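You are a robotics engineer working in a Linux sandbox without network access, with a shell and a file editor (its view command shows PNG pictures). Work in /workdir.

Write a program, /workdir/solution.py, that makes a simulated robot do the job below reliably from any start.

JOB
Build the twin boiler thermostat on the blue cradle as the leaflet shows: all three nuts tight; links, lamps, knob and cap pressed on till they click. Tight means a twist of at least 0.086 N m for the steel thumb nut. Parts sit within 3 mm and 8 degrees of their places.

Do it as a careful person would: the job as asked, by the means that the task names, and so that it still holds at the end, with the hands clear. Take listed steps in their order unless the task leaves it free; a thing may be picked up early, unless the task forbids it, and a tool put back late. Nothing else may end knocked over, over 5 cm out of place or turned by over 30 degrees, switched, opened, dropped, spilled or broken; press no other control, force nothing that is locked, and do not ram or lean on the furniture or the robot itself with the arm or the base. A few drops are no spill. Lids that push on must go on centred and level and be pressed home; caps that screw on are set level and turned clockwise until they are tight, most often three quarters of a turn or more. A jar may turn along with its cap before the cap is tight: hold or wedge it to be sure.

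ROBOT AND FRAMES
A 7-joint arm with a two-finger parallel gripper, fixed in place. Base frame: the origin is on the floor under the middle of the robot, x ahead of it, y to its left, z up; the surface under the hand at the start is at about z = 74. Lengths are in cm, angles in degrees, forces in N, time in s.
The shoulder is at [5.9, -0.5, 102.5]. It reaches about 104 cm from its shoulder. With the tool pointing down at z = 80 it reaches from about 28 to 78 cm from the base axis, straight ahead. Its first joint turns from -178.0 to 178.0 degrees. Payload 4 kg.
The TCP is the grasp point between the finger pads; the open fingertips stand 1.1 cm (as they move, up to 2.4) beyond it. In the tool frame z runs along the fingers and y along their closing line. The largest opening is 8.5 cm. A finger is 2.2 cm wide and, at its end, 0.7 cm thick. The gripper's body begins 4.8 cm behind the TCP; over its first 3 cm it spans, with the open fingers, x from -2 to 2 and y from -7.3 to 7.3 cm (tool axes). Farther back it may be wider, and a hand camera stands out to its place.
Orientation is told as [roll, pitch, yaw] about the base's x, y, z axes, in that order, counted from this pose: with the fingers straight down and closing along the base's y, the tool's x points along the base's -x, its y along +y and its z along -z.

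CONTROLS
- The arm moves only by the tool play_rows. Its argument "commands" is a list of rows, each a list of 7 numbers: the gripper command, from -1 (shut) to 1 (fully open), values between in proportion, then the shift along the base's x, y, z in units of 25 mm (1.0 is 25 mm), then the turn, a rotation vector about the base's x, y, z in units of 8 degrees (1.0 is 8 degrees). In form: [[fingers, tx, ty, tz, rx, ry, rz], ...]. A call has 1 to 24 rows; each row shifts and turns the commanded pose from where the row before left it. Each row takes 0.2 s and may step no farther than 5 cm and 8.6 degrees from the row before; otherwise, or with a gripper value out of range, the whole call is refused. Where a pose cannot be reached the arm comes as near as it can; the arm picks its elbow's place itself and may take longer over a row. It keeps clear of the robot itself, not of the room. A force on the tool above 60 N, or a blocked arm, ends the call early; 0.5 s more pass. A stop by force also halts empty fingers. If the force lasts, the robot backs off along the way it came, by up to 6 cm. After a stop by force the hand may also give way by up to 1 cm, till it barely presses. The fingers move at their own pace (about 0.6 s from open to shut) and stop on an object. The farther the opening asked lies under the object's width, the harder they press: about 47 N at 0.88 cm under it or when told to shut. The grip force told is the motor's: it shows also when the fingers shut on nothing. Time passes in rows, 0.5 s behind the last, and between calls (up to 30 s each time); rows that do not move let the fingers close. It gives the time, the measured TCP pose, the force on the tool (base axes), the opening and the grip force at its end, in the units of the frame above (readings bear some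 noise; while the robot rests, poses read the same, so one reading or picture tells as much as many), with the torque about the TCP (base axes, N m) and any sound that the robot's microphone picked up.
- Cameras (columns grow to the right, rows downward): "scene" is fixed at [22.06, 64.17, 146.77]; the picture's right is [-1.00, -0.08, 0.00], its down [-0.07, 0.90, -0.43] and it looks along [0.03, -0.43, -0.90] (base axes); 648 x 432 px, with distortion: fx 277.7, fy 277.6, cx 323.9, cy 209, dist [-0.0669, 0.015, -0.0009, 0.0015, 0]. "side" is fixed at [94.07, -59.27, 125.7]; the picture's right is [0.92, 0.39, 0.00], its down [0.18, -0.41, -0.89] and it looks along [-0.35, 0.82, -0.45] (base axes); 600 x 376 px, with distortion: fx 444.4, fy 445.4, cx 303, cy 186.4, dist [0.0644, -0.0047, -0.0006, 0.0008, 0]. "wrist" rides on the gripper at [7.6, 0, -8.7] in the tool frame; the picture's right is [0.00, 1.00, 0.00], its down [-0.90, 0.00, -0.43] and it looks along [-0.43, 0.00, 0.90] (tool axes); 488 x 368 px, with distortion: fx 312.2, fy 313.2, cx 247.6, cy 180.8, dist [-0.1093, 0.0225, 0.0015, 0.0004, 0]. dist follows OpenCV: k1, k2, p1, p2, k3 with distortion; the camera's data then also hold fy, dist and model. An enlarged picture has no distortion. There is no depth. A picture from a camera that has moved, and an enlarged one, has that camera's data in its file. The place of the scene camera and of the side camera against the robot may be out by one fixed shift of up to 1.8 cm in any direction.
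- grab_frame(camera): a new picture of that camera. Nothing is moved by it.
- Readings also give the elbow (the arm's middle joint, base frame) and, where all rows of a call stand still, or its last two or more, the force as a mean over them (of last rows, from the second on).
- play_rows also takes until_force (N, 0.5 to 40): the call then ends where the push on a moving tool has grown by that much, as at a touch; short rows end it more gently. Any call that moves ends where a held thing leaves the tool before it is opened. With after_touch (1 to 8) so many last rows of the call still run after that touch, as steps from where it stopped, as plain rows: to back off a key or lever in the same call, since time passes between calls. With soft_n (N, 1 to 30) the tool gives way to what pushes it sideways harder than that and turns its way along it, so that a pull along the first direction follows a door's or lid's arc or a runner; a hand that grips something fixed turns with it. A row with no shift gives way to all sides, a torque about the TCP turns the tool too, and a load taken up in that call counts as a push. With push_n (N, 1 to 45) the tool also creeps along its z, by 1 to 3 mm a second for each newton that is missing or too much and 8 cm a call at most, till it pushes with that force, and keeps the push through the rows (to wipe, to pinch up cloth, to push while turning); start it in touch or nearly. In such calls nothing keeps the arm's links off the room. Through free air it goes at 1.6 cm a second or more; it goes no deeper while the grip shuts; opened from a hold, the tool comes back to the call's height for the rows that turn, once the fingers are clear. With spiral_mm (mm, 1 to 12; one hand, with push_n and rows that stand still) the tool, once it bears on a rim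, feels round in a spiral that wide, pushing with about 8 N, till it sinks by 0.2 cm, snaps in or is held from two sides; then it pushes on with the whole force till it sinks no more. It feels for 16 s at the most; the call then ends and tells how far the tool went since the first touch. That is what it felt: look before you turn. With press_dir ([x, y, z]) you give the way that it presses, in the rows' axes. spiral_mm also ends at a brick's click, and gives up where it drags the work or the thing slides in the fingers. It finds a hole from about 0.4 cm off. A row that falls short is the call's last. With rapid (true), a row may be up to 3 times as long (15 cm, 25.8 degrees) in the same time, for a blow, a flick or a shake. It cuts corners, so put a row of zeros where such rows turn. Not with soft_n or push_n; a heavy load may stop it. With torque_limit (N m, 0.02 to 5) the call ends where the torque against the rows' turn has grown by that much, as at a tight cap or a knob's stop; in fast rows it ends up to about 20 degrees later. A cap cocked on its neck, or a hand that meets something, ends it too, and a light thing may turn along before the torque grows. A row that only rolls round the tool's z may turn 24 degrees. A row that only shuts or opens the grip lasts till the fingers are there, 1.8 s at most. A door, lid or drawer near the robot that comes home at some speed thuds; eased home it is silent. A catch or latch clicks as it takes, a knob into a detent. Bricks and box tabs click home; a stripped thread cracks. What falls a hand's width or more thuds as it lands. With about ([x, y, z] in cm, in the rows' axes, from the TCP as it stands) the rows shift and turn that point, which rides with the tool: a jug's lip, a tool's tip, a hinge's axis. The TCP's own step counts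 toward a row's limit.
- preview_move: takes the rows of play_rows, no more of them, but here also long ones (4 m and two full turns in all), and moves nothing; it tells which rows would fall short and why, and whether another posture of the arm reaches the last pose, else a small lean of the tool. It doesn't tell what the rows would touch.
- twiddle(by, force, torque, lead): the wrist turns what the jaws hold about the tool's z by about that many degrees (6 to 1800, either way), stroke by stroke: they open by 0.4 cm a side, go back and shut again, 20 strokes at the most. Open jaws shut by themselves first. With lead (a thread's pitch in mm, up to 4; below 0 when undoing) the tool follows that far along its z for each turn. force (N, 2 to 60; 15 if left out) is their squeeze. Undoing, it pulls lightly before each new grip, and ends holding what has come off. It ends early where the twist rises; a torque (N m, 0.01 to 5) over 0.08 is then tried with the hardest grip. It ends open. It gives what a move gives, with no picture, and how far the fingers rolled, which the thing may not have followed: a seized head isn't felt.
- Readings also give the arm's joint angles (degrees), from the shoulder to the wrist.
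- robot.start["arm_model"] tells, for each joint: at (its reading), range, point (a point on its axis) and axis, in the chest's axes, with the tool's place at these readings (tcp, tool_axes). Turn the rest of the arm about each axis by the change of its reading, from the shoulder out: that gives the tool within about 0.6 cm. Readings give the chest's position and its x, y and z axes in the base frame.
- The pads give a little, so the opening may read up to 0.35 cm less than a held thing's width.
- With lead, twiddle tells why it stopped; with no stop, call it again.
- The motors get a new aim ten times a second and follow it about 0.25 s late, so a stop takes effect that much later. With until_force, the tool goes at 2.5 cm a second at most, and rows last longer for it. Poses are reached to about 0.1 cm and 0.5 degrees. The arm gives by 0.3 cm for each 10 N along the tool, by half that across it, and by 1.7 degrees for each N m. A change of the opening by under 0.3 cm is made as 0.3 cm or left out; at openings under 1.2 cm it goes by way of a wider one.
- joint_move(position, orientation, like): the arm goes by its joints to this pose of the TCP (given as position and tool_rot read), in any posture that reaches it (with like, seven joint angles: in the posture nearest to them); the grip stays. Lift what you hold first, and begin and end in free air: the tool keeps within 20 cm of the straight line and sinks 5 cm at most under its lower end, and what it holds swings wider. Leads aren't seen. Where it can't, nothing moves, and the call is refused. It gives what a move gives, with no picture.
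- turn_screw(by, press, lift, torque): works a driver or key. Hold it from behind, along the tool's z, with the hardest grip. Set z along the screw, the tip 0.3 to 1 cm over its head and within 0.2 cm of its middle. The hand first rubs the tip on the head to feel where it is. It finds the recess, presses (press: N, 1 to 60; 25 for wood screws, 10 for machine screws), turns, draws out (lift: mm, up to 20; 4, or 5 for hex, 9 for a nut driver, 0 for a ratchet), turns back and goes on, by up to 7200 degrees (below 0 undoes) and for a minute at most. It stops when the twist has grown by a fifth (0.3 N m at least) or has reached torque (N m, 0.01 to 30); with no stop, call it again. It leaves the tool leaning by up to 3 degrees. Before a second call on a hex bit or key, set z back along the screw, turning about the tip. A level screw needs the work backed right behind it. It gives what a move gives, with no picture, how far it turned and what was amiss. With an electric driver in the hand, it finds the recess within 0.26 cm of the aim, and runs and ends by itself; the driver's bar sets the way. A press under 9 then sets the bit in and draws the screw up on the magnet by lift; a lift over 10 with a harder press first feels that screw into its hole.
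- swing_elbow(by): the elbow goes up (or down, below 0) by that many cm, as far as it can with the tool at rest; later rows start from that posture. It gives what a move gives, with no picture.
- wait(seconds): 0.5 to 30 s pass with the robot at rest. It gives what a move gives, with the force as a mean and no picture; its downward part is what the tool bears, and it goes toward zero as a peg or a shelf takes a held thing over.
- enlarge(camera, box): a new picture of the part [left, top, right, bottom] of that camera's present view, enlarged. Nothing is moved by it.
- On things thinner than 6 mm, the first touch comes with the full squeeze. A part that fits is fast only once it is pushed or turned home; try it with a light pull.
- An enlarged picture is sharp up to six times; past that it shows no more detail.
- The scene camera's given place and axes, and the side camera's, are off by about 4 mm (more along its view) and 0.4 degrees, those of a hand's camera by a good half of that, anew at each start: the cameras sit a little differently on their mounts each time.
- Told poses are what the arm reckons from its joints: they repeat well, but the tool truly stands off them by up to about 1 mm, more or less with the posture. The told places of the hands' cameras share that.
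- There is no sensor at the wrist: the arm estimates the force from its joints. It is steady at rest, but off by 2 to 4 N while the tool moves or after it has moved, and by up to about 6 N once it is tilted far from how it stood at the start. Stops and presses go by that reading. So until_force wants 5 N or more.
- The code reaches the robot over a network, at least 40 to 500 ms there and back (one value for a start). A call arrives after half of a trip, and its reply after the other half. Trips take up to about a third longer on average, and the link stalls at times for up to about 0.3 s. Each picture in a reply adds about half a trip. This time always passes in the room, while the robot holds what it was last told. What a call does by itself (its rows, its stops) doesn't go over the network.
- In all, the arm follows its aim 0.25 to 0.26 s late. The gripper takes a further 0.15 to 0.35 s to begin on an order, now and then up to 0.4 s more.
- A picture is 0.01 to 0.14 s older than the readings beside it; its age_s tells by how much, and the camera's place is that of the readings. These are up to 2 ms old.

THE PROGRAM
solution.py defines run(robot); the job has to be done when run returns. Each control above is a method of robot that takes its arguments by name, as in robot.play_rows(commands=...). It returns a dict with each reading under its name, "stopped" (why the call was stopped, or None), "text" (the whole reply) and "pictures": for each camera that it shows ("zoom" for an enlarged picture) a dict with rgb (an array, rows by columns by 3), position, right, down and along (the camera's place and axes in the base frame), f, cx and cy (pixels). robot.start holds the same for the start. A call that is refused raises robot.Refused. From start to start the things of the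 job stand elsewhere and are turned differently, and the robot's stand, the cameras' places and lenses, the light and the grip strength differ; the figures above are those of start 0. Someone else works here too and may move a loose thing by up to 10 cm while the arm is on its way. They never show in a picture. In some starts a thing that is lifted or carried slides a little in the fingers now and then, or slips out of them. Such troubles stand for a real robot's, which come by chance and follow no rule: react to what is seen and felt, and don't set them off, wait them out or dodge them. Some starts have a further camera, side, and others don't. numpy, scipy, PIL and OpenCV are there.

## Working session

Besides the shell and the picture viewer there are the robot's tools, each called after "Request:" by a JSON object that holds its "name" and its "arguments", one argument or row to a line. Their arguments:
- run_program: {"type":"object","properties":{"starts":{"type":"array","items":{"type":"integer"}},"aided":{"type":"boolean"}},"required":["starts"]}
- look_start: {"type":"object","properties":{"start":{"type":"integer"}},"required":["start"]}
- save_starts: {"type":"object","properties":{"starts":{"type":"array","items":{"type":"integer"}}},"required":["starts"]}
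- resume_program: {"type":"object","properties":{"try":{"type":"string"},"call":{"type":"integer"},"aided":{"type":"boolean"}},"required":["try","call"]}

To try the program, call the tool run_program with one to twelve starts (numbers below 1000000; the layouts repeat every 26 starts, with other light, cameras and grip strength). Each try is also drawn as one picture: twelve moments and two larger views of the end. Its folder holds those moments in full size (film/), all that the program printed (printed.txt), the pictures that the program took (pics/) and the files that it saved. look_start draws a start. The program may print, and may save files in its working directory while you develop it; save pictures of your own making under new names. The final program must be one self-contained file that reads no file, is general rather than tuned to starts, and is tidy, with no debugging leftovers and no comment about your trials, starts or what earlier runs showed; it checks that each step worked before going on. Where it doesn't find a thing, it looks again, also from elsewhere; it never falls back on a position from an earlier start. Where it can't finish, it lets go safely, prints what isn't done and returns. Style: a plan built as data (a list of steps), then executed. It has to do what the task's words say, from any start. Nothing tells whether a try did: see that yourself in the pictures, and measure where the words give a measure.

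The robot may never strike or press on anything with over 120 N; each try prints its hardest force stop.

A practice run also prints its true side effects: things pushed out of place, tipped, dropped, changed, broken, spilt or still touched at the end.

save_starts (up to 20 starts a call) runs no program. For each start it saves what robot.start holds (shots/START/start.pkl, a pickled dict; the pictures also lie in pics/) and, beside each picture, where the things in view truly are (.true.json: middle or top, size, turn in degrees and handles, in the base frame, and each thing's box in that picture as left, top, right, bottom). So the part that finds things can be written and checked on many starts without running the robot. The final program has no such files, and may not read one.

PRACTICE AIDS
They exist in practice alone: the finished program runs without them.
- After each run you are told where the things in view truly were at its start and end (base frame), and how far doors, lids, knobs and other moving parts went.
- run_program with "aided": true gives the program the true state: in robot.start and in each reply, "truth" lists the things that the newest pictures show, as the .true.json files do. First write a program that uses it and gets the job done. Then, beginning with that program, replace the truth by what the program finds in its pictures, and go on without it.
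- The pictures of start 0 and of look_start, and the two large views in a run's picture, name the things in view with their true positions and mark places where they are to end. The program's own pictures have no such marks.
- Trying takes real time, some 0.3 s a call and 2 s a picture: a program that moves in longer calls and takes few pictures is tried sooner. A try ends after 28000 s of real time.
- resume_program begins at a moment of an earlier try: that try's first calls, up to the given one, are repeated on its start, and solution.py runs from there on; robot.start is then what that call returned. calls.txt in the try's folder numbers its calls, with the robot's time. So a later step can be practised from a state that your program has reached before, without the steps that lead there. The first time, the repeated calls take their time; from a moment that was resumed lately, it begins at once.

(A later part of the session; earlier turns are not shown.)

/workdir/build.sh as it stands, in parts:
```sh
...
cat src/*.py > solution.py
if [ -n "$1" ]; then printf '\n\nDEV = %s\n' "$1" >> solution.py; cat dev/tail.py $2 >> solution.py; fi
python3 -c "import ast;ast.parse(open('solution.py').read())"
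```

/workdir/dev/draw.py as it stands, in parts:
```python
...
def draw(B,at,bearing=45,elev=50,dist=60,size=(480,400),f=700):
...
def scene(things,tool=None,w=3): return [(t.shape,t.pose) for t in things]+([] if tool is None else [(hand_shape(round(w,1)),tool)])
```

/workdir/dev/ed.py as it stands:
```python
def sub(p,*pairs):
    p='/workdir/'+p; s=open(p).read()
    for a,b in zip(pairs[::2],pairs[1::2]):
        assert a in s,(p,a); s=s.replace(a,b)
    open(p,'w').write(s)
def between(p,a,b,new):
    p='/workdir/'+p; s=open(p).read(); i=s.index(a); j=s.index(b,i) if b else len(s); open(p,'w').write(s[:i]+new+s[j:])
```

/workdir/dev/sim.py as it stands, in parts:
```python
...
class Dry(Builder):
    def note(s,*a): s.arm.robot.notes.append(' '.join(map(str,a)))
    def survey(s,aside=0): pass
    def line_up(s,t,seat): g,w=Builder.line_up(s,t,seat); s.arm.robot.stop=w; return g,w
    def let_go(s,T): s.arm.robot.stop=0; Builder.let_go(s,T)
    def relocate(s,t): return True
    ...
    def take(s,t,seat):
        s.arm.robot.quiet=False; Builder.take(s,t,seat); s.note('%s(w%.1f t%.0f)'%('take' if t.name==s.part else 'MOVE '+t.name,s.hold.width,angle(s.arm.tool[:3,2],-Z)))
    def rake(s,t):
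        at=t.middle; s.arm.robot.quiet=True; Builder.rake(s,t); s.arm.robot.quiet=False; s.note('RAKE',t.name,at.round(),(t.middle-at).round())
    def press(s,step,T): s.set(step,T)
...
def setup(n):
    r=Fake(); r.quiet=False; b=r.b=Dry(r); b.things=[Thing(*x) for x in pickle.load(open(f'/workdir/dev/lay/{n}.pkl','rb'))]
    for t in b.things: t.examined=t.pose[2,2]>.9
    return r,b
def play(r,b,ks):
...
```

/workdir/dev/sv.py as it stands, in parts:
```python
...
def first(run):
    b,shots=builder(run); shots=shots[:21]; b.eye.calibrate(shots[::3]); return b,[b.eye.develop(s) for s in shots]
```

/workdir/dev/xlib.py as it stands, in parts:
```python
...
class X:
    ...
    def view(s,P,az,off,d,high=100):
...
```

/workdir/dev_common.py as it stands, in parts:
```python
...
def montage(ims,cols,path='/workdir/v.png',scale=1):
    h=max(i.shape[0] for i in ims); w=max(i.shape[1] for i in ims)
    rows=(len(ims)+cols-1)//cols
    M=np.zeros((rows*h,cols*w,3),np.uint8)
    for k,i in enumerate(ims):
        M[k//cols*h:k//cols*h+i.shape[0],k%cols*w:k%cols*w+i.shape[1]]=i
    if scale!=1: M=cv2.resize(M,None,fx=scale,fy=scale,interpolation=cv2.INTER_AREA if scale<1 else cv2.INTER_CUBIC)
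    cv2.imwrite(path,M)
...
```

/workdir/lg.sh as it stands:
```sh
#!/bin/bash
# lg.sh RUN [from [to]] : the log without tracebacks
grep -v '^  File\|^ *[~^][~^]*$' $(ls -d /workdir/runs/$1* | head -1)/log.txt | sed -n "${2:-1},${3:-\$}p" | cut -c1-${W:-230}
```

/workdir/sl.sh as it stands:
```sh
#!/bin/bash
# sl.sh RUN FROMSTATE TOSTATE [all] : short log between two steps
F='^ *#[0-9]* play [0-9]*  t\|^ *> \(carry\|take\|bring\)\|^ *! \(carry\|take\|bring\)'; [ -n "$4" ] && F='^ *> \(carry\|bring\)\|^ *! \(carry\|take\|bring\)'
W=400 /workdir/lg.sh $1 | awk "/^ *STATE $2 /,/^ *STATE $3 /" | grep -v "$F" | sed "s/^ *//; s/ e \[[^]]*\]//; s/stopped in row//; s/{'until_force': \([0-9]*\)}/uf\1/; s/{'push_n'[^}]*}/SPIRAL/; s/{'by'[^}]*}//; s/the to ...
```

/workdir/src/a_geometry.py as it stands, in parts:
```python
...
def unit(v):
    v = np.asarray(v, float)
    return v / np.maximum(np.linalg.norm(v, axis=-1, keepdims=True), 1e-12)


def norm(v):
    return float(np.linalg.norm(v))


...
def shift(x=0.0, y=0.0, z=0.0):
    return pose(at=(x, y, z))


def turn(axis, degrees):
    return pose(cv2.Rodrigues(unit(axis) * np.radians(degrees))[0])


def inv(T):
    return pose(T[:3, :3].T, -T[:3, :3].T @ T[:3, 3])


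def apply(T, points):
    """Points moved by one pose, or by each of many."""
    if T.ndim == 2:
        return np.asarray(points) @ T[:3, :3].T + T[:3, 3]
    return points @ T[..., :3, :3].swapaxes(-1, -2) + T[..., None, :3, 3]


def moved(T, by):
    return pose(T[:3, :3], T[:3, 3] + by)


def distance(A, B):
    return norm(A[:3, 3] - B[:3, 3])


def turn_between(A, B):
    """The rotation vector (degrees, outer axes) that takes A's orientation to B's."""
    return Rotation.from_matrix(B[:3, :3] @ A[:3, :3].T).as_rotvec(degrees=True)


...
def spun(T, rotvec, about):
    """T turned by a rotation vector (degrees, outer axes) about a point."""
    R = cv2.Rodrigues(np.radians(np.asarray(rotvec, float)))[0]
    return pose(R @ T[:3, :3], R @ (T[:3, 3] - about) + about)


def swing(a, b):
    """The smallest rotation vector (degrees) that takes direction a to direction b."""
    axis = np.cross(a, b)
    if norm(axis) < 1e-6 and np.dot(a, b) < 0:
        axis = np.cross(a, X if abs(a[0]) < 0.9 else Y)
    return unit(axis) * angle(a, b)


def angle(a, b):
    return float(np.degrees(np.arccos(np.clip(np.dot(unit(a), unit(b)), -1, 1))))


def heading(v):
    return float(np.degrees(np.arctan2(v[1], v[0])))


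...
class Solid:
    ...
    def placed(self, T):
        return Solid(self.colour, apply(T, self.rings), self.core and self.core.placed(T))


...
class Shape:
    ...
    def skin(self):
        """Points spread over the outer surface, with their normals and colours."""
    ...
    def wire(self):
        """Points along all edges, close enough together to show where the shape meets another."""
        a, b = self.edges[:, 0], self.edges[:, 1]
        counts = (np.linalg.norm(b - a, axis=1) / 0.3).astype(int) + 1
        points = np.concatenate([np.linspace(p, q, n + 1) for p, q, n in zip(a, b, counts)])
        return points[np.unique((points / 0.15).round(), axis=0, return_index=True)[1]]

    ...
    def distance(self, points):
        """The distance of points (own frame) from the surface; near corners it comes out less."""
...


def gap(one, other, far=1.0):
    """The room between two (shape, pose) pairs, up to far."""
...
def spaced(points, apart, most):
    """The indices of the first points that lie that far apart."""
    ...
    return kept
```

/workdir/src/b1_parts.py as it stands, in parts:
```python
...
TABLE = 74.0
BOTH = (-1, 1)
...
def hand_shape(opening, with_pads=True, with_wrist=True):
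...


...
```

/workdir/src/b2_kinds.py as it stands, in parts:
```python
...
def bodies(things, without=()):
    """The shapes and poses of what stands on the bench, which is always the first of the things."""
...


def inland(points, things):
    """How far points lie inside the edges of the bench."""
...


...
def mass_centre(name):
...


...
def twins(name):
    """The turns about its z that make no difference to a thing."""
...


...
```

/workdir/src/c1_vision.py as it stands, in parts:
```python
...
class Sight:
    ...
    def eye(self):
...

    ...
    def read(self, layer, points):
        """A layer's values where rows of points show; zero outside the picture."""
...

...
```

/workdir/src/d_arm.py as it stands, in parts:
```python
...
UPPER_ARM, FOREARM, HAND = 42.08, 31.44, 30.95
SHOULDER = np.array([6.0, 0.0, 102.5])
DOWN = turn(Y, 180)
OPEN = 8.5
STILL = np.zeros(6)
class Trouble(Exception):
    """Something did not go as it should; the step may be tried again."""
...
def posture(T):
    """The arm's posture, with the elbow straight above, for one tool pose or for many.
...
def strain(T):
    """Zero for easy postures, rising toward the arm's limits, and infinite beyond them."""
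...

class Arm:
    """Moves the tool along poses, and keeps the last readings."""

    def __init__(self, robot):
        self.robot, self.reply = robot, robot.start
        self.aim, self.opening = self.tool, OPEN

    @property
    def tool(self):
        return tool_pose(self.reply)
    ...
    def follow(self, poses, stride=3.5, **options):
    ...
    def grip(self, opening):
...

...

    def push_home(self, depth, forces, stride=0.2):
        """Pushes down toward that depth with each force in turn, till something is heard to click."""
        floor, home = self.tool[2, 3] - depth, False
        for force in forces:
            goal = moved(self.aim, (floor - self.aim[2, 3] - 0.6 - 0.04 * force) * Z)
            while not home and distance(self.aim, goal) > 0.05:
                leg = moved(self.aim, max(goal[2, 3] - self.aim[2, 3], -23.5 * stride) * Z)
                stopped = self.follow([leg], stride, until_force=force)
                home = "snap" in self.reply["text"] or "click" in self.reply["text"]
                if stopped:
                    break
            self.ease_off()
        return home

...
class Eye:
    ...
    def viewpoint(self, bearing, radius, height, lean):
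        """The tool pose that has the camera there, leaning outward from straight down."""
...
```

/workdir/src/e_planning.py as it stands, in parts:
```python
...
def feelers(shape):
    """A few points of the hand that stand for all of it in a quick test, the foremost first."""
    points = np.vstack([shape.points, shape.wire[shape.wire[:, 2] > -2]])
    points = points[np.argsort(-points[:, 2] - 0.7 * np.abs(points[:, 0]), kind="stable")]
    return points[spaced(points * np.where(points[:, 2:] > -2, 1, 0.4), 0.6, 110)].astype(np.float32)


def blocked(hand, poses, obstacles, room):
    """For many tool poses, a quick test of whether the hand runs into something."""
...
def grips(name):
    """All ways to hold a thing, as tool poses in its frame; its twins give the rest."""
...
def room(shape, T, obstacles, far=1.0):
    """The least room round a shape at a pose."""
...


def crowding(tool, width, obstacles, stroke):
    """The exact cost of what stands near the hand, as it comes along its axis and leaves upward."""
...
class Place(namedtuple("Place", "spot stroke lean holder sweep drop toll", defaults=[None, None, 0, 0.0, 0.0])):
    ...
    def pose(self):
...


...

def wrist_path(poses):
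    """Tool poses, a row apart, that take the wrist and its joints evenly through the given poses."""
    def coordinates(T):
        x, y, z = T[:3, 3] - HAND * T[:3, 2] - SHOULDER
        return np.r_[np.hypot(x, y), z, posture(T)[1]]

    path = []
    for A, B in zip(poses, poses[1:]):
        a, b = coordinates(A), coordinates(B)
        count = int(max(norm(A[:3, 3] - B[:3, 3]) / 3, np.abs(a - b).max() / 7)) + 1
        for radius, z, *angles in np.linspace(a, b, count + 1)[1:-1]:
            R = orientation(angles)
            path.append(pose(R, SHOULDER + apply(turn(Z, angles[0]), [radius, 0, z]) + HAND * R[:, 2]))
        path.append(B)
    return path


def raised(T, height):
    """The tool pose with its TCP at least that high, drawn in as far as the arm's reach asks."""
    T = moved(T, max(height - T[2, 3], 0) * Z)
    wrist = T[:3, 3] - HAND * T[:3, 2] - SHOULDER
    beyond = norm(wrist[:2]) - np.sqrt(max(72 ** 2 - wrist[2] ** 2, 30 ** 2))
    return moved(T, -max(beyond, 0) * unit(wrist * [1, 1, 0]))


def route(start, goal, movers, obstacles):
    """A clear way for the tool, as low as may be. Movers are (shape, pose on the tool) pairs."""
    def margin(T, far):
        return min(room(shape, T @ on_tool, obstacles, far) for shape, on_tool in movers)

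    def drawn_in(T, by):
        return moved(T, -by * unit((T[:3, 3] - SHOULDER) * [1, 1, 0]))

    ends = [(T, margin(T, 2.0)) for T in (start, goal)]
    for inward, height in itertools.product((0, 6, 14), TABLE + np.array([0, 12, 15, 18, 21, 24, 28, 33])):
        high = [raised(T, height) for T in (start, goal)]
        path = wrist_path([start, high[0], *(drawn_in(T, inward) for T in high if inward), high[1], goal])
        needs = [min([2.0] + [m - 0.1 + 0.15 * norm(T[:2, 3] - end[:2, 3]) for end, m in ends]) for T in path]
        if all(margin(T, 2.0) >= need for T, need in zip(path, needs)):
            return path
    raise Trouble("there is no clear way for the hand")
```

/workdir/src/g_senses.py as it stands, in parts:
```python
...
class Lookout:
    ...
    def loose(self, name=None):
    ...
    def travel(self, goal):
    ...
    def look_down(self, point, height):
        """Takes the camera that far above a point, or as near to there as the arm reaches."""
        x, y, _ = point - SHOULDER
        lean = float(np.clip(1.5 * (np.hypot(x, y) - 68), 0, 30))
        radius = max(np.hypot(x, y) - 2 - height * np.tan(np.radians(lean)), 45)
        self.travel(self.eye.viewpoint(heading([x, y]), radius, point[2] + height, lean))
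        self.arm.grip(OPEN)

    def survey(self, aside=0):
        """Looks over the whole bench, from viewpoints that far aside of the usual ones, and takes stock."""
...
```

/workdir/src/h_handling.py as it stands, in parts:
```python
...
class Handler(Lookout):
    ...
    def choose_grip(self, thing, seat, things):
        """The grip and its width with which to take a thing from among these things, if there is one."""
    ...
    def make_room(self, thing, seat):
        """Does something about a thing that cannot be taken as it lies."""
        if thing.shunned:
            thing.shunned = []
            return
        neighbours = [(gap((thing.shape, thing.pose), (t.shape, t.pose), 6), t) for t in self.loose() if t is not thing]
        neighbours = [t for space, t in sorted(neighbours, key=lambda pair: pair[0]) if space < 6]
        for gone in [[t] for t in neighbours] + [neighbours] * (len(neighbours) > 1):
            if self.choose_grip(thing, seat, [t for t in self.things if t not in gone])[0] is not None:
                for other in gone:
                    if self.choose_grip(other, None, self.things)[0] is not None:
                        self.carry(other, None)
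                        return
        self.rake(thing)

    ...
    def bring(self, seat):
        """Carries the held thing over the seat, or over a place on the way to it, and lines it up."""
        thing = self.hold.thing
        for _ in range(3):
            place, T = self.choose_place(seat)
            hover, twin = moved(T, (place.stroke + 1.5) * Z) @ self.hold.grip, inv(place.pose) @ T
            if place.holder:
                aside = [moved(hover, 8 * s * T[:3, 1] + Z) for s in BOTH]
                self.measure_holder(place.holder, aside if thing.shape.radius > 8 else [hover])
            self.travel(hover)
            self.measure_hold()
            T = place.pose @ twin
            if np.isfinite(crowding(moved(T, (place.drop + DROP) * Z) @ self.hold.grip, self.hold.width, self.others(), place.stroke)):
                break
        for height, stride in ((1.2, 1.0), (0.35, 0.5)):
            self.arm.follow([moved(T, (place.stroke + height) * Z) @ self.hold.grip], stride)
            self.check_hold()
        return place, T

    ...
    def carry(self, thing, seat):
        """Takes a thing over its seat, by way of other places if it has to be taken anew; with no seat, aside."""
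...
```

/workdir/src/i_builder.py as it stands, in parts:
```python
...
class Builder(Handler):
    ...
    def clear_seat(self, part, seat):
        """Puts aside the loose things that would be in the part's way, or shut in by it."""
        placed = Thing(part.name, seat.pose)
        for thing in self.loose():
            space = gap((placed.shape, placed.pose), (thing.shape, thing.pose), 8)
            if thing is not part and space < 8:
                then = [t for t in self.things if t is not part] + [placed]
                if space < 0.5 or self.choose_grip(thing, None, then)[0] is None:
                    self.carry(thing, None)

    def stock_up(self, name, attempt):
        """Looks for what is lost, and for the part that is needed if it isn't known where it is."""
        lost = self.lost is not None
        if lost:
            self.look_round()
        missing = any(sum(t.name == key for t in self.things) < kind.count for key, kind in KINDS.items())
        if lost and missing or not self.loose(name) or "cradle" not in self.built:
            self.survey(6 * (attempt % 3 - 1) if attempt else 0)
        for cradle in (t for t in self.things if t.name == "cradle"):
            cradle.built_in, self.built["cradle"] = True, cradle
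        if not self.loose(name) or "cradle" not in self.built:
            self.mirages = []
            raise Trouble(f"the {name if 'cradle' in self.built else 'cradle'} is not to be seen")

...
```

```bash
cd /workdir && python3 - <<'EOF'
exec(open('dev/ed.py').read())
between('src/e_planning.py','def raised(',None,'''def raised(T, height):
    """The tool pose with its TCP at least that high, drawn in and set upright as far as the arm asks."""
    T = moved(T, max(height - T[2, 3], 0) * Z)
    for _ in range(20):
        wrist = T[:3, 3] - HAND * T[:3, 2] - SHOULDER
        beyond = norm(wrist[:2]) - np.sqrt(max(72.5 ** 2 - wrist[2] ** 2, 30 ** 2))
        near = moved(T, -max(beyond, 0) * unit(wrist * [1, 1, 0]))
        if supple(near, 0):
            break
        T = spun(T, 0.12 * swing(T[:3, 2], -Z), T[:3, 3])
    return near


def route(start, goal, movers, obstacles):
    """A clear way for the tool, as low as may be. Movers are (shape, pose on the tool) pairs."""
    def margin(T):
        return min(room(shape, T @ on_tool, obstacles, 2.0) for shape, on_tool in movers)

    def drawn_in(T, by):
        return moved(T, -by * unit((T[:3, 3] - SHOULDER) * [1, 1, 0]))

    def need(T, most):
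        return min([2.0] + [min(m, most) - 0.1 + 0.15 * (norm(T[:2, 3] - end[:2, 3]) - 2 * (most < 0.2) * (m > 0))
                            for end, m in ends])

    ends = [(T, margin(T)) for T in (start, goal)]
    heights = TABLE + np.array([0, 12, 15, 18, 21, 24, 28, 33])
    for most, inward, height in itertools.product((2.0, 0.5, 0.15), (0, 6, 14), heights):
        high = [raised(T, height) for T in (start, goal)]
        path = wrist_path([start, high[0], *(drawn_in(T, inward) for T in high if inward), high[1], goal])
        if (most < 0.2 or all(supple(T, 4) for T in path)) and all(margin(T) >= need(T, most) for T in path):
            return path
    raise Trouble("there is no clear way for the hand")
''')
sub('src/e_planning.py',' - 0.1 + 0.15 * (norm(T[:2, 3] - end[:2, 3]) - 2 * (most < 0.2) * (m > 0))\n                            for end, m in ends])',' - 0.1 + 0.15 * norm(T[:2, 3] - end[:2, 3]) for end, m in ends])')
sub('src/d_arm.py','''class Arm:
''','''def supple(T, slack):
    """Whether the wrist's joints keep off their ends, but for that many degrees."""
    _, bend, spin = np.abs(posture(T)[1][2:])
    return bend < 112 + slack and spin < 165 + slack


class Arm:
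''','''    def push_home(''','''    def drag(self, by):
        """Comes down on what is just below, and slides it along under a light push."""
        push = dict(push_n=8, press_dir=[0, 0, -1])
        if self.follow([moved(self.aim, -2 * Z)], 0.2, until_force=7):
            self.play([STILL] * 2, **push)
            self.follow([moved(self.aim, by)], 0.5, **push)
        self.aim = self.tool

    def push_home(''')
sub('src/e_planning.py','''def wrist_path(''','''def fingertip_holds(thing, obstacles):
    """Poses in which the shut fingertips bear on a thing's top, over its foot; the easiest come first."""
    hand, shape = hand_shape(0.0), thing.shape
    corners, centre = apply(thing.pose, shape.points), apply(thing.pose, mass_centre(thing.name))
    foot = cv2.convexHull(corners[corners[:, 2] < corners[:, 2].min() + 0.45, :2].astype(np.float32))
    points = apply(thing.pose, shape.skin[0][shape.skin[1] @ thing.pose[2, :3] > 0.9])
    inside = np.array([cv2.pointPolygonTest(foot, (x, y), True) for x, y, _ in points])
    costs = 0.05 * np.linalg.norm(points - centre, axis=1) - 3 * inside.clip(None, 1)
    order = [k for k in np.argsort(costs) if inside[k] > -0.3]
    tools, efforts = [], []
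    for tilt, bearing, spin in itertools.product(range(0, 61, 10), range(0, 360, 30), range(0, 360, 30)):
        if tilt or not bearing:
            R = turn(Z, bearing) @ turn(Y, tilt) @ DOWN @ turn(Z, spin)
            tips = apply(R, hand.points)
            tip = tips[tips[:, 2] < tips[:, 2].min() + 0.05].mean(0)
            for k in (order[i] for i in spaced(points[order], 0.2 + shape.radius / 8, 8)):
                tools.append(moved(R, points[k] - tip))
                efforts.append(costs[k] + (tilt / 40) ** 2 + 0.3 * bool(tilt and spin % 180))
    tools = np.array(tools).reshape(-1, 4, 4)
    efforts = efforts + 2 * strain(tools) + strain(shift(z=2) @ tools)
    tools = tools[np.argsort(efforts)[:np.isfinite(efforts).sum()]]
    return tools[~blocked(hand, tools, obstacles, 0.15) & ~blocked(hand, shift(z=0.3) @ tools, [(shape, thing.pose)], 0.05)]


def best_drag(thing, things):
    """How to slide a thing to where it is easier to take, as the tool's pose and the shift; else None."""
    name, shape, obstacles = thing.name, thing.shape, bodies(things, [thing])

    def hardship(T):
        effort = (efforts(name, grips(name), T, obstacles) + grips(name).costs).min()
        return min(effort, 30 + abs(norm((apply(T, shape.middle) - SHOULDER)[:2]) - 60) / 2)

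    floors = [(other, min(gap((shape, moved(thing.pose, 0.1 * Z)), other), 0.5) - 0.15) for other in obstacles]
    options, now = [], hardship(thing.pose)
    for bearing in range(0, 360, 20):
        for far in range(1, 25):
            by = apply(turn(Z, bearing), far * X)
            T = moved(thing.pose, by)
            if (inland(apply(T, shape.middle), things) < min(5, inland(thing.middle, things))
                    or any(gap((shape, moved(T, 0.1 * Z)), other) < least for other, least in floors)):
                break
            if far in (3, 5, 8, 11, 15, 19, 24):
                options.append((max(hardship(T), hardship(moved(T, -0.15 * by))) + 0.2 * far, by))
    hand, holds = hand_shape(0.0), fingertip_holds(thing, obstacles)
    for cost, by in sorted(options, key=lambda option: option[0]):
        if cost > now + 3:
            break
        way = [share * by for share in np.linspace(0, 1, int(norm(by) / 1.5) + 2)] + [3 * Z, by + 3 * Z]
        tools = holds
        for step in way:
            tools = tools[np.isfinite(strain(shift(*step) @ tools)) & ~blocked(hand, shift(*step) @ tools, obstacles, 0.15)]
        for tool in tools[:20]:
            if (gap((hand, moved(tool, 0.3 * Z)), (shape, thing.pose)) > 0.1
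                    and all(room(hand, moved(tool, step), obstacles) > 0.15 for step in way)):
                return tool, by
    return None


def wrist_path(''')
between('src/h_handling.py','    def rake(','    def line_up(','''    def drag(self, thing):
        """Slides a thing under the shut fingertips to where it is easier to take."""
        arm, plan = self.arm, best_drag(thing, self.things)
        if plan is None:
            raise Trouble(f"the {thing.name} cannot be taken where it lies")
        tool, by = plan
        hold, arm.opening = inv(thing.pose) @ tool, 3.0
        self.travel(moved(tool, 5 * Z))
        thing.examined = False
        if self.relocate(thing):
            arm.grip(0)
            self.travel(moved(thing.pose @ hold, 1.2 * Z))
            start = arm.tool[:3, 3]
            arm.drag(by)
            thing.pose = moved(thing.pose, (arm.tool[:3, 3] - start) * [0.95, 0.95, 0])
            arm.follow([moved(arm.aim, 3 * Z)])

''')
sub('src/h_handling.py','self.rake(thing)','self.drag(thing)')
between('src/i_builder.py','        for thing in self.loose():\n            space','    def stock_up','''        for thing in self.loose():
            space = [gap((placed.shape, placed.pose), (thing.shape, moved(thing.pose, rise * Z)), 8) for rise in range(9)]
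            if thing is not part and space[0] < 8:
                before = [t for t in self.things if t is not part]
                if min(space) < 0.3 or (self.choose_grip(thing, None, before + [placed])[0] is None
                                        and self.choose_grip(thing, None, before)[0] is not None):
                    self.carry(thing, None)

''')
sub('dev/tail.py',"'rake'","'drag'")
sub('dev/sim.py',"""    def rake(s,t):
        at=t.middle; s.arm.robot.quiet=True; Builder.rake(s,t); s.arm.robot.quiet=False; s.note('RAKE',t.name,at.round(),(t.middle-at).round())""","""    def drag(s,t):
        at=t.middle; t0=time.time(); s.arm.drag=lambda by:(setattr(s.arm.robot,'quiet',True),s.arm.follow([moved(s.arm.aim,-1.2*Z),moved(s.arm.aim,by-1.2*Z)]))
        Builder.drag(s,t); s.arm.robot.quiet=False; s.note('DRAG',t.name,at.round(),(t.middle-at).round(),'t%.0f %.0fs'%(angle(s.arm.tool[:3,2],-Z),time.time()-t0))""","'RAKE'","'DRAG'")
EOF
rm dev/lay/*; (python3 det.py 0 3 5 8 9 12 14 024_start21 > /tmp/a.txt 2>&1 & python3 det.py 022_start6 022_start1 022_start2 022_start13 17 22 23 > /tmp/b.txt 2>&1; wait); cat /tmp/a.txt /tmp/b.txt | cut -c1-100
```

```text
0 36 s bench [43.13  7.78] -45 
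3 29 s bench [28.99 21.92] -45 
5 30 s bench [32.67 25.6 ] -45 
8 27 s bench [36.06 28.99] -45 
9 29 s bench [42.85 14.85] -45 
12 24 s bench [42.85 14.85] -45 
14 33 s bench [39.46 18.24] -45 
024_start21 23 s bench [42.85 14.85] -45 
022_start6 33 s bench [36.06  7.5 ] -45 
022_start1 27 s bench [39.74 11.17] -45 
022_start2 27 s bench [25.31 18.24] -45 
022_start13 26 s bench [36.06  8.06] -45 
17 29 s bench [28.99 21.92] -45 
22 23 s bench [32.67 11.46] -45 
23 30 s bench [39.74 11.17] -45 
```

```bash
cd /workdir && cat > all.sh <<'EOF'
#!/bin/bash
# all.sh N.. : dry runs, two at a time
cd /workdir; echo "$@" | tr ' ' '\n' | OMP_NUM_THREADS=1 xargs -P2 -I{} python3 -m dev.sim {} 2>&1 | cut -c1-${W:-700}
EOF
chmod +x all.sh; ./all.sh 0 5 8 12 14 17 21 22 23 1 9
```

```text
== 0 51s back plate: MOVE sleeve(w1.7 t0) take(w5.8 t0) | left terminal block: take(w1.4 t0) take(w3.6 t0) | control thermostat: take(w4.2 t0) take(w4.2 t60) | hood: DRAG hood [96. 17. 77.] [-13.  -5.   0.] t40 1s take(w5.8 t30)
== 5 72s left sleeve: DRAG sleeve [35. 70. 75.] [3. 0. 0.] t20 1s DRAG sleeve [38. 70. 75.] [3. 0. 0.] t20 2s take(w1.2 t18) take(w1.2 t27) take(w1.7 t0) [22s] | control thermostat: take(w3.4 t16) take(w0.6 t63) | safety limiter: LIMIT 50.9 [  61.  138.  166.   14. -166.] take(w4.2 t45) take(w4.2 t45) | clamp bar: DRAG bar [33. 82. 74.] [ 14. -12.   0.] t30 1s LIMIT 49.6 [  60.  138.  166.    4. -166.] take(w2.0 t30)
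== 12 62s safety limiter: take(w1.0 t32) take(w4.2 t0) | hood: DRAG hood [97. 27. 77.] [-17.  -6.   0.] t50 1s DRAG hood [80. 21. 77.] [-3.  1.  0.] t20 1s take(w5.8 t15) [37s]
== 8 99s back plate: take(w5.8 t0) LIMIT 73.4 [44. 82. -0. 98. 89.] | left gland: MOVE control(w3.4 t5) take(w3.0 t15) | safety limiter: take(w1.0 t29) take(w4.2 t15) | hood: DRAG hood [76. 39. 77.] [-3.  0.  0.] t20 1s DRAG hood [73. 39. 77.] [-2.  2.  0.] t20 1s DRAG hood [71. 41. 77.] [-2.  2.  0.] t20 1s DRAG hood [69. 43. 77.] [-2.  2.  0.] t20 1s DRAG hood [67. 45. 77.] [-2.  2.  0.] t10 1s DRAG hood [65. 47. 77.] [-3.  1.  0.] t10 1s take(w5.8 t30) LIMIT 74.5 [ 38.  73.  32. 108. -88.] [53s]
== 14 51s back plate: MOVE control(w4.2 t0) take(w5.8 t0) | left sleeve: DRAG sleeve [38. 53. 75.] [-3.  1.  0.] t10 1s DRAG sleeve [35. 54. 75.] [-2.  2.  0.] t0 2s DRAG sleeve [33. 55. 75.] [-1.  2.  0.] t0 2s DRAG sleeve [31. 58. 75.] [-3.  1.  0.] t0 2s take(w1.2 t27) take(w1.7 t0) [21s] | control thermostat: take(w0.6 t15) take(w4.2 t0)
== 17 36s back plate: MOVE control(w3.4 t14) take(w5.8 t0) | safety limiter: take(w1.0 t33) take(w4.2 t0) | clamp bar: DRAG bar [36. 71. 74.] [-1. -7.  0.] t20 2s take(w2.0 t0) | hood: DRAG hood [81. 28. 77.] [-8.  0.  0.] t20 1s take(w5.8 t15)
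== 22 28s safety limiter: take(w1.0 t15) take(w4.2 t60)
== 23 67s left gland: MOVE limiter(w3.4 t1) take(w3.0 t0) | control thermostat: take(w0.6 t33) take(w4.2 t0) | hood: DRAG hood [85. 23. 77.] [-8.  0.  0.] t30 1s DRAG hood [77. 23. 77.] [-2.  2.  0.] t10 2s take(w5.8 t15) [30s]
== 1 15s 
== 9 31s back plate: MOVE control(w3.4 t1) take(w5.8 t0) | left sleeve: take(w1.2 t18) take(w1.2 t27) take(w1.7 t0) | safety limiter: take(w1.0 t23) take(w4.2 t0) | hood: take(w5.8 t45) LIMIT 74.6 [ 16.  78.  45. 119.  78.]
== 21 355s safety limiter: LIMIT 49.7 [  59.  139.  166.   15. -166.] take(w1.0 t60) | hood: DRAG hood [96. 17. 77.] [-4. -2.  0.] t40 1s LIMIT 48.1 [  10.  136.  166.   10. -166.] DRAG hood [91. 16. 77.] [-2.  2.  0.] t30 1s LIMIT 48.6 [  12.  135.  166.    6. -166.] DRAG hood [89. 18. 77.] [ 2. -2.  0.] t30 1s LIMIT 48.1 [  10.  136.  166.   10. -166.] DRAG hood [91. 16. 77.] [-2.  2.  0.] t30 1s LIMIT 48.6 [  12.  135.  166.    6. -166.] DRAG hood [89. 18. 77.] [ 2. -2.  0.] t30 1s LIMIT 48.1 [  10.  136.  166.   10. -166.] DRAG hood [91. 16. 77.] [-2.  2.  0.] t30 1s LIMIT 48.6 [  12.  135.  166.    6. -166.] DRAG hood [89. 18. 77.] [ 2. -2.  0.] t30 1s TROUBLE no way is found to take th
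```

```bash
cd /workdir && cat > t.py <<'EOF'
from dev.sim import *
from dev.draw import draw,scene
ims=[]
for n in (21,8,14,12,0,23):
    r,b=setup(n); ims.append(draw(scene(b.things),[58,35,74],bearing=45,elev=88,dist=200,f=950)); cv2.putText(ims[-1],str(n),(5,20),0,.7,(0,255,255),2)
montage(ims,3)
EOF
python3 t.py
```

```text
(no output)
```

View /workdir/v.png

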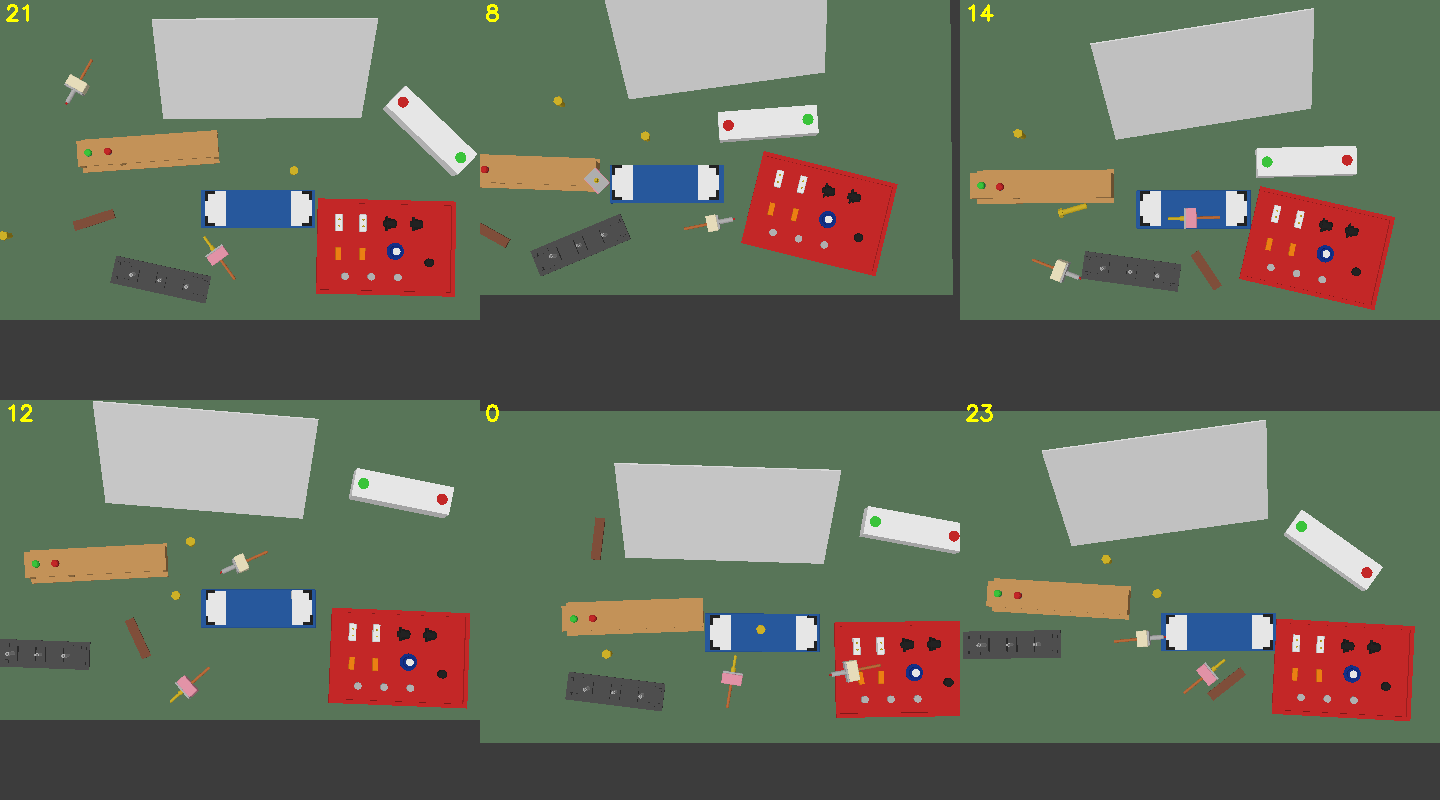

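```bash
cd /workdir && python3 - <<'EOF'
exec(open('dev/ed.py').read())
between('src/e_planning.py','def fingertip_holds(','def wrist_path(','''def fingertip_holds(thing, opening, obstacles):
    """Poses in which both fingertips bear on a thing's top, over its foot; the easiest come first."""
    hand, shape, T = hand_shape(opening), thing.shape, thing.pose
    corners, centre = apply(T, shape.points), apply(T, mass_centre(thing.name))
    foot = cv2.convexHull(corners[corners[:, 2] < corners[:, 2].min() + 0.45, :2].astype(np.float32))
    points = apply(T, shape.skin[0][shape.skin[1] @ T[2, :3] > 0.9])
    inside = np.array([cv2.pointPolygonTest(foot, (x, y), True) for x, y, _ in points])
    costs = 0.1 * np.linalg.norm(points - centre, axis=1) - 3 * inside.clip(None, 1 + opening / 4)
    order = [k for k in np.argsort(costs) if inside[k] > opening / 4 - 0.3]
    order = [order[i] for i in spaced(points[order], 0.2 + shape.radius / 8, 8)]
    tools, pains = [], []
    for tilt, bearing, spin in itertools.product(range(0, 61, 10), range(0, 360, 15), range(0, 360, 180 if opening else 45)):
        R = turn(Z, bearing) @ turn(Y, tilt) @ DOWN @ turn(Z, spin)
        tips = apply(R, hand.points)
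        tips = tips[tips[:, 2] < tips[:, 2].min() + 0.05]
        for k in order:
            if not opening or shape.distance(apply(inv(T), tips - tips.mean(0) + points[k] - 0.3 * Z)).max() < -0.2:
                tools.append(moved(R, points[k] - tips.mean(0)))
                pains.append(costs[k] + (tilt / 40) ** 2 + 0.3 * bool(spin % 180))
    tools = np.array(tools).reshape(-1, 4, 4)
    pains = pains + 2 * strain(tools) + strain(shift(z=2) @ tools)
    tools = tools[np.argsort(pains)[:np.isfinite(pains).sum()]]
    return tools[~blocked(hand, tools, obstacles, 0.15) & ~blocked(hand, shift(z=0.3) @ tools, [(shape, T)], 0.05)]


def hardship(name, T, obstacles, tries=0):
    """The cost of taking a thing at a pose, by the quick test or by so many exact ones.

    Where it cannot be taken, the cost falls toward the middle of the arm's reach.
    """
    held = grips(name)
    costs = efforts(name, held, T, obstacles) + held.costs
    best = zip(*np.unravel_index(np.argsort(costs, axis=None)[:tries], costs.shape))
    exact = [costs[twin, g] + crowding(T @ twins(name)[twin] @ held.poses[g], held.widths[g], obstacles, 1.5)
             for twin, g in best if np.isfinite(costs[twin, g])]
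    return min(exact or [costs.min()]) if min(exact or [costs.min()]) < 30 else 30 + abs(distance(T, pose(at=SHOULDER)) - 65) / 2


def slides(thing, things, curls):
    """The free ways for a thing to slide, straight or turning by so many degrees a cm; each is its motions, a cm apart."""
    shape, T = thing.shape, moved(thing.pose, 0.1 * Z)
    floors = [(other, min(gap((shape, T), other), 0.5) - 0.15) for other in bodies(things, [thing])]
    for curl, bearing in itertools.product(curls, range(0, 360, 20)):
        way = [np.eye(4)]
        for far in range(1, 25):
            motion = moved(spun(np.eye(4), curl * far * Z, thing.middle), apply(turn(Z, bearing), far * X))
            if (inland(apply(motion, thing.middle), things) < min(5, inland(thing.middle, things))
                    or any(gap((shape, motion @ T), other) < least for other, least in floors)):
                break
            way = way + [motion]
            if far in (3, 5, 8, 11, 15, 19, 24):
                yield way, curl


def best_drag(thing, things):
    """How to slide a thing to where it is easier to take: the opening, the tool's pose and the motions."""
    name, obstacles = thing.name, bodies(things, [thing])
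    opening = 4.0 if thing.shape.radius > 8 and len(fingertip_holds(thing, 4.0, obstacles)) else 0.0
    hand, holds = hand_shape(opening), fingertip_holds(thing, opening, obstacles)

    def cost(way, curl, tries=0):
        ends = [way[-1], way[int(0.8 * (len(way) - 1))]]
        return max(hardship(name, M @ thing.pose, obstacles, tries) for M in ends) + len(way) * (0.15 + 0.05 * abs(curl))

    options = [(cost(*slide), slide) for slide in slides(thing, things, (0, -2, 2) if opening else (0,))]
    best = (hardship(name, thing.pose, obstacles, 10) + 3, None)
    for hope, (way, curl) in sorted(options, key=lambda option: option[0])[:60]:
        if hope >= best[0]:
            break
        motions, tools = way[::-2] + [shift(z=3) @ M for M in (way[0], way[-1])], holds
        for M in motions:
            tools = tools[np.isfinite(strain(M @ tools))]
            tools = tools[~blocked(hand, M @ tools, obstacles, 0.15)]
        for tool in tools[:12]:
            if (gap((hand, moved(tool, 0.3 * Z)), (thing.shape, thing.pose)) > 0.1
                    and all(room(hand, M @ tool, obstacles) > 0.15 for M in motions)):
                best = min(best, (cost(way, curl, 10), (opening, tool, way)), key=lambda option: option[0])
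                break
    return best[1]


''')
sub('src/e_planning.py','''    return min(exact or [costs.min()]) if min(exact or [costs.min()]) < 30 else 30 + abs(distance(T, pose(at=SHOULDER)) - 65) / 2
''','''    return min(*(exact or [costs.min()]), 30 + abs(norm(T[:3, 3] - SHOULDER) - 65) / 2)
''','shape.wire[shape.wire[:, 2] > -2]])','shape.wire[shape.wire[:, 2] > -9]])','0.6, 110)]','0.6, 170)]')
between('src/h_handling.py','    def drag(','    def line_up(','''    def drag(self, thing):
        """Slides a thing under the fingertips to where it is easier to take."""
        arm, plan = self.arm, best_drag(thing, self.things)
        if plan is None:
            raise Trouble(f"the {thing.name} cannot be taken where it lies")
        opening, tool, way = plan
        planned, arm.opening, thing.examined = thing.pose, max(opening, 3.0), False
        self.travel(raised(tool, tool[2, 3] + 5))
        if self.relocate(thing) and distance(thing.pose, planned) < 1:
            arm.grip(opening)
            self.travel(moved(tool, thing.pose[:3, 3] - planned[:3, 3] + 1.2 * Z))
            hold = inv(thing.pose) @ arm.aim
            arm.drag(way[1:])
            thing.pose = moved(arm.aim @ inv(hold), (thing.pose - arm.aim @ inv(hold))[2, 3] * Z)
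            arm.follow([moved(arm.aim, 3 * Z)])

''')
between('src/d_arm.py','    def drag(','    def push_home(','''    def drag(self, motions):
        """Comes down on what is just below, and takes it through level motions under a light push."""
        push = dict(push_n=8, press_dir=[0, 0, -1])
        if self.follow([moved(self.aim, -2 * Z)], 0.2, until_force=7):
            self.play([STILL] * 2, **push)
            self.follow([M @ self.aim for M in motions], 0.7, **push)
        self.aim = self.tool

''')
between('src/g_senses.py','        x, y, _ = point - SHOULDER','        self.arm.grip(OPEN)\n\n    def survey','''        x, y, _ = point - SHOULDER
        views = [(lean, self.eye.viewpoint(heading([x, y]), np.hypot(x, y) - 2 - height * np.tan(np.radians(lean)),
                                           point[2] + height, lean)) for lean in range(-30, 40, 5)]
        self.travel(raised(min(views, key=lambda view: (view[0] / 15) ** 2 + min(2 * strain(view[1]), 9))[1], 0))
''')
sub('src/h_handling.py','aside = [moved(hover, 8 * s * T[:3, 1] + Z) for s in BOTH]','aside = [raised(moved(hover, 8 * s * T[:3, 1] + Z), 0) for s in BOTH]')
sub('dev/sim.py',"s.arm.follow([moved(s.arm.aim,-1.2*Z),moved(s.arm.aim,by-1.2*Z)]))","s.arm.follow([M@moved(s.arm.aim,-1.2*Z) for M in by]))","at=t.middle; t0","at=t.middle; P=t.pose; t0","'t%.0f %.0fs'%(","'r%.0f t%.0f %.0fs'%(turn_between(P,t.pose)[2],")
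EOF
timeout 560 ./all.sh 21 8 14 5 12 23 9 0 17
```

```text
== 8 81s left gland: MOVE control(w3.4 t5) take(w3.0 t15) | safety limiter: take(w1.0 t29) take(w4.2 t15) [20s] | hood: DRAG hood [76. 39. 77.] [-5.  2.  0.] r10 t20 4s take(w5.8 t30)
== 14 67s back plate: MOVE control(w4.2 t0) take(w5.8 t0) | left sleeve: DRAG sleeve [38. 53. 75.] [-5. -2.  0.] r-0 t0 21s take(w1.2 t42) take(w1.7 t0) [31s] | control thermostat: take(w4.2 t0) take(w4.2 t60)
== 21 204s hood: DRAG hood [96. 17. 77.] [-5. -2.  0.] r-0 t40 1s DRAG hood [91. 16. 77.] [-2.  3.  0.] r0 t40 1s DRAG hood [90. 18. 77.] [ 1. -3.  0.] r6 t30 1s DRAG hood [90. 15. 77.] [-2.  3.  0.] r0 t30 1s DRAG hood [89. 18. 77.] [-3.  1.  0.] r6 t30 1s DRAG hood [86. 19. 77.] [-11.  10.   0.] r30 t30 2s take(w5.8 t15) [180s]
== 5 121s left sleeve: DRAG sleeve [35. 70. 75.] [5. 2. 0.] r0 t20 2s take(w1.2 t18) take(w1.2 t27) take(w1.7 t0) [28s] | control thermostat: take(w3.4 t16) take(w0.6 t63) [22s] | safety limiter: take(w4.2 t45) take(w4.2 t45) [27s] | clamp bar: DRAG bar [33. 82. 74.] [ 1. -5.  0.] r0 t30 2s DRAG bar [34. 77. 74.] [18. -6.  0.] r0 t30 2s take(w2.0 t45)
== 12 67s safety limiter: take(w1.0 t32) take(w4.2 t0) | hood: DRAG hood [97. 27. 77.] [-14.  -5.   0.] r30 t50 2s take(w5.8 t15) [27s]
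== 9 39s back plate: MOVE control(w3.4 t1) take(w5.8 t0) | left sleeve: take(w1.2 t18) take(w1.2 t27) take(w1.7 t0) | safety limiter: take(w1.0 t23) take(w4.2 t0)
== 23 64s left gland: MOVE limiter(w3.4 t1) take(w3.0 t0) | control thermostat: take(w0.6 t33) take(w4.2 t0) | hood: DRAG hood [85. 23. 77.] [-8.  3.  0.] r-16 t30 2s take(w5.8 t15) [22s]
== 0 55s back plate: MOVE sleeve(w1.7 t0) take(w5.8 t0) | left terminal block: take(w1.4 t0) take(w3.6 t0) | control thermostat: take(w4.2 t0) take(w4.2 t60) | hood: DRAG hood [96. 17. 77.] [-10.  -4.   0.] r22 t40 2s take(w5.8 t15)
== 17 43s back plate: MOVE control(w3.4 t14) take(w5.8 t0) | safety limiter: take(w1.0 t33) take(w4.2 t0) | clamp bar: DRAG bar [36. 71. 74.] [-1. -8.  0.] r0 t20 4s take(w2.0 t0) | hood: DRAG hood [81. 28. 77.] [-8.  0.  0.] r-0 t20 2s take(w5.8 t15)
```

```bash
cd /workdir && grep -h -o "heard: [a-z ,]*" runs/02*/log.txt runs/01[5-9]*/log.txt | sort | uniq -c; grep -h "twid" runs/022*/log.txt | sed "s/ e \[[^]]*\]//; s/{[^}]*}//" | cut -c1-330 | head -14; ./sl.sh 022_start13 12 13 all | cut -c1-150 | sed -n 8,40p
```

```text
     13 heard: snap
      9 heard: snap stopped in row 
      2 heard: thud stopped in row 
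#315 twid 0  t631 [55.85, 27.66, 88.21] F [1.4, -0.8, 2.2] w 2.48 0.1 j3 11 fingers rolled: 40.0 strokes: 1
#319 twid 0  t649 [55.85, 27.63, 88.19] F [-0.1, 0.6, 1.9] w 2.48 0.0 j3 12 fingers rolled: 40.0 strokes: 1
#323 twid 0  t673 [55.85, 27.69, 88.15] F [-0.8, 0.0, 1.2] w 2.48 0.0 j3 6 fingers rolled: 2.0 strokes: 2 stopped: the twist at the wrist rose to the torque asked for
#396 twid 0  t873 [51.81, 31.7, 89.55] F [-0.7, -0.4, 0.6] w 2.48 0.0 j3 17 fingers rolled: 40.0 strokes: 1
#400 twid 0  t891 [51.86, 31.72, 89.55] F [1.0, 0.1, -0.3] w 2.48 0.1 j3 17 fingers rolled: 40.0 strokes: 1
#404 twid 0  t915 [51.78, 31.69, 89.54] F [-1.3, 0.3, -0.4] w 2.41 0.0 j3 8 fingers rolled: 1.0 strokes: 2 stopped: the twist at the wrist rose to the torque asked for
#444 twid 0  t1062 [59.84, 23.68, 89.61] F [-1.2, 1.3, 1.1] w 2.48 0.0 j3 15 fingers rolled: 40.0 strokes: 1
#448 twid 0  t1080 [59.86, 23.7, 89.51] F [1.4, -0.5, 0.6] w 2.48 0.0 j3 15 fingers rolled: 40.0 strokes: 1
#452 twid 0  t1105 [59.87, 23.69, 89.56] F [-0.7, 2.1, 0.5] w 2.27 0.1 j3 6 fingers rolled: 0.0 strokes: 2 stopped: the twist at the wrist rose to the torque asked for
#299 twid 0  t631 [52.26, 24.16, 88.16] F [-0.2, -0.1, 0.5] w 2.47 0.1 j3 19 fingers rolled: 40.0 strokes: 1
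#303 twid 0  t651 [52.23, 24.12, 88.14] F [-0.6, -0.9, -1.3] w 2.47 0.0 j3 19 fingers rolled: 40.0 strokes: 1
#307 twid 0  t678 [52.18, 24.05, 88.17] F [-0.8, -1.7, 0.2] w 2.52 0.0 j3 12 fingers rolled: 27.0 strokes: 2 stopped: the twist at the wrist rose to the torque asked for
#365 twid 0  t836 [48.22, 28.02, 89.46] F [-0.8, -0.7, 0.4] w 2.47 0.0 j3 16 fingers rolled: 40.0 strokes: 1
#369 twid 0  t855 [48.14, 28.17, 89.47] F [-0.6, -0.7, 0.2] w 2.47 0.1 j3 16 fingers rolled: 40.0 strokes: 1
#265 play 1 t500 [59.96, -3.79, 79.56] F [-1.9, -0.1, 1.3] w 2.71 0.0 j3 -5 
#266 play 5 uf9 t502 [59.91, -3.68, 77.07] F [-1.3, 0.4, 1.7] w 2.71 0.1 j3 -4 
#267 play 2 t504 [59.92, -3.66, 77.13] F [-0.9, -0.8, 0.0] w 1.61 26.5 j3 -4 
#268 play 4 t505 [59.95, -3.67, 78.64] F [-1.4, 0.2, -0.7] w 1.61 26.3 j3 -5 
#269 play 17 t509 [52.29, 24.16, 90.55] F [-2.3, -1.2, 0.1] w 1.61 26.5 j3 4 
f083 plate q0.70 s0.61 v0.31 [-0.03 0. -0. 0. 0. 0.1 ]
f084 nut q0.61 s0.66 v1.00 [-0.02 -0.01 -0.03 -0.13 0. -0.13]
f085 nut q0.61 s0.67 v1.00 [ 0. -0.01 -0.07 0. -0.42 -0.6 ]
#272 play 1 t511 [52.28, 24.14, 90.24] F [-1.0, -0.8, 0.7] w 1.61 27.0 j3 4 
#273 play 2 t512 [52.26, 24.14, 89.39] F [-2.3, -0.7, 1.3] w 1.61 26.7 j3 3 
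> screw middle nut (489s)
#274 play 13 uf7 t514 [52.25, 24.14, 88.97] F [-1.3, 0.2, 0.4] w 1.61 26.9 j3 3 7: TOUCH
= lower 0.8
#275 play 3 SPIRAL t532 [52.31, 24.08, 88.46] F [-0.6, 1.2, 8.1] w 1.56 25.9 j3 4 : [0.03, -0.08, -0.51]
#276 play 1 t533 [52.29, 24.05, 88.46] F [-0.4, 1.6, 4.5] w 1.56 25.4 j3 3 
#277 play 6 uf7 t534 [52.27, 24.0, 88.44] F [-1.1, 1.1, -0.7] w 1.56 25.3 j3 3 4: TOUCH
= lower 0.27
#278 play 13 t537 [52.15, 24.01, 88.46] F [3.3, 0.2, 3.7] w 1.49 23.7 j3 29 
#279 play 2 t539 [52.17, 24.02, 88.46] F [-1.1, -1.1, -0.6] w 2.33 0.1 j3 29 
#280 play 13 t542 [52.03, 24.12, 87.87] F [-2.3, -0.6, 1.1] w 2.33 0.0 j3 3 
#281 play 24 t551 [52.05, 24.01, 87.9] F [-1.9, -0.7, -0.6] w 2.33 0.0 j3 3 
#282 play 1 t552 [52.12, 24.06, 88.17] F [-0.2, -0.3, 0.1] w 2.33 0.1 j3 3 
#283 play 24 t560 [52.22, 24.08, 88.22] F [0.3, -0.5, -0.3] w 2.33 0.1 j3 2 
#284 play 1 t561 [52.21, 24.12, 88.19] F [-1.6, -0.7, -1.8] w 2.33 0.1 j3 2 
#285 play 24 t569 [52.26, 24.11, 88.2] F [-1.3, 0.1, 0.5] w 2.33 0.0 j3 2 
#286 play 1 t570 [52.25, 24.13, 88.14] F [-1.3, -0.1, 0.6] w 2.33 0.0 j3 2 
#287 play 24 t578 [52.24, 24.2, 88.23] F [1.2, -0.4, 0.4] w 2.33 0.0 j3 2 
#288 play 1 t579 [52.21, 24.15, 88.18] F [0.0, -0.7, 0.1] w 2.33 0.0 j3 2 
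#289 play 24 t587 [52.25, 24.15, 88.2] F [-1.6, -1.6, -1.6] w 2.33 0.0 j3 2 
#290 play 1 t588 [52.21, 24.14, 88.13] F [-1.1, -1.9, -0.8] w 2.33 0.0 j3 2 
#291 play 24 t597 [52.3, 24.16, 88.17] F [-1.2, -0.9, 2.3] w 2.33 0.0 j3 1 
#292 play 1 t598 [52.22, 24.18, 88.16] F [-0.1, -1.1, 1.1] w 2.33 0.1 j3 2 
#293 play 24 t606 [52.27, 24.13, 88.15] F [-1.4, 0.0, -0.7] w 2.33 0.0 j3 2 
```

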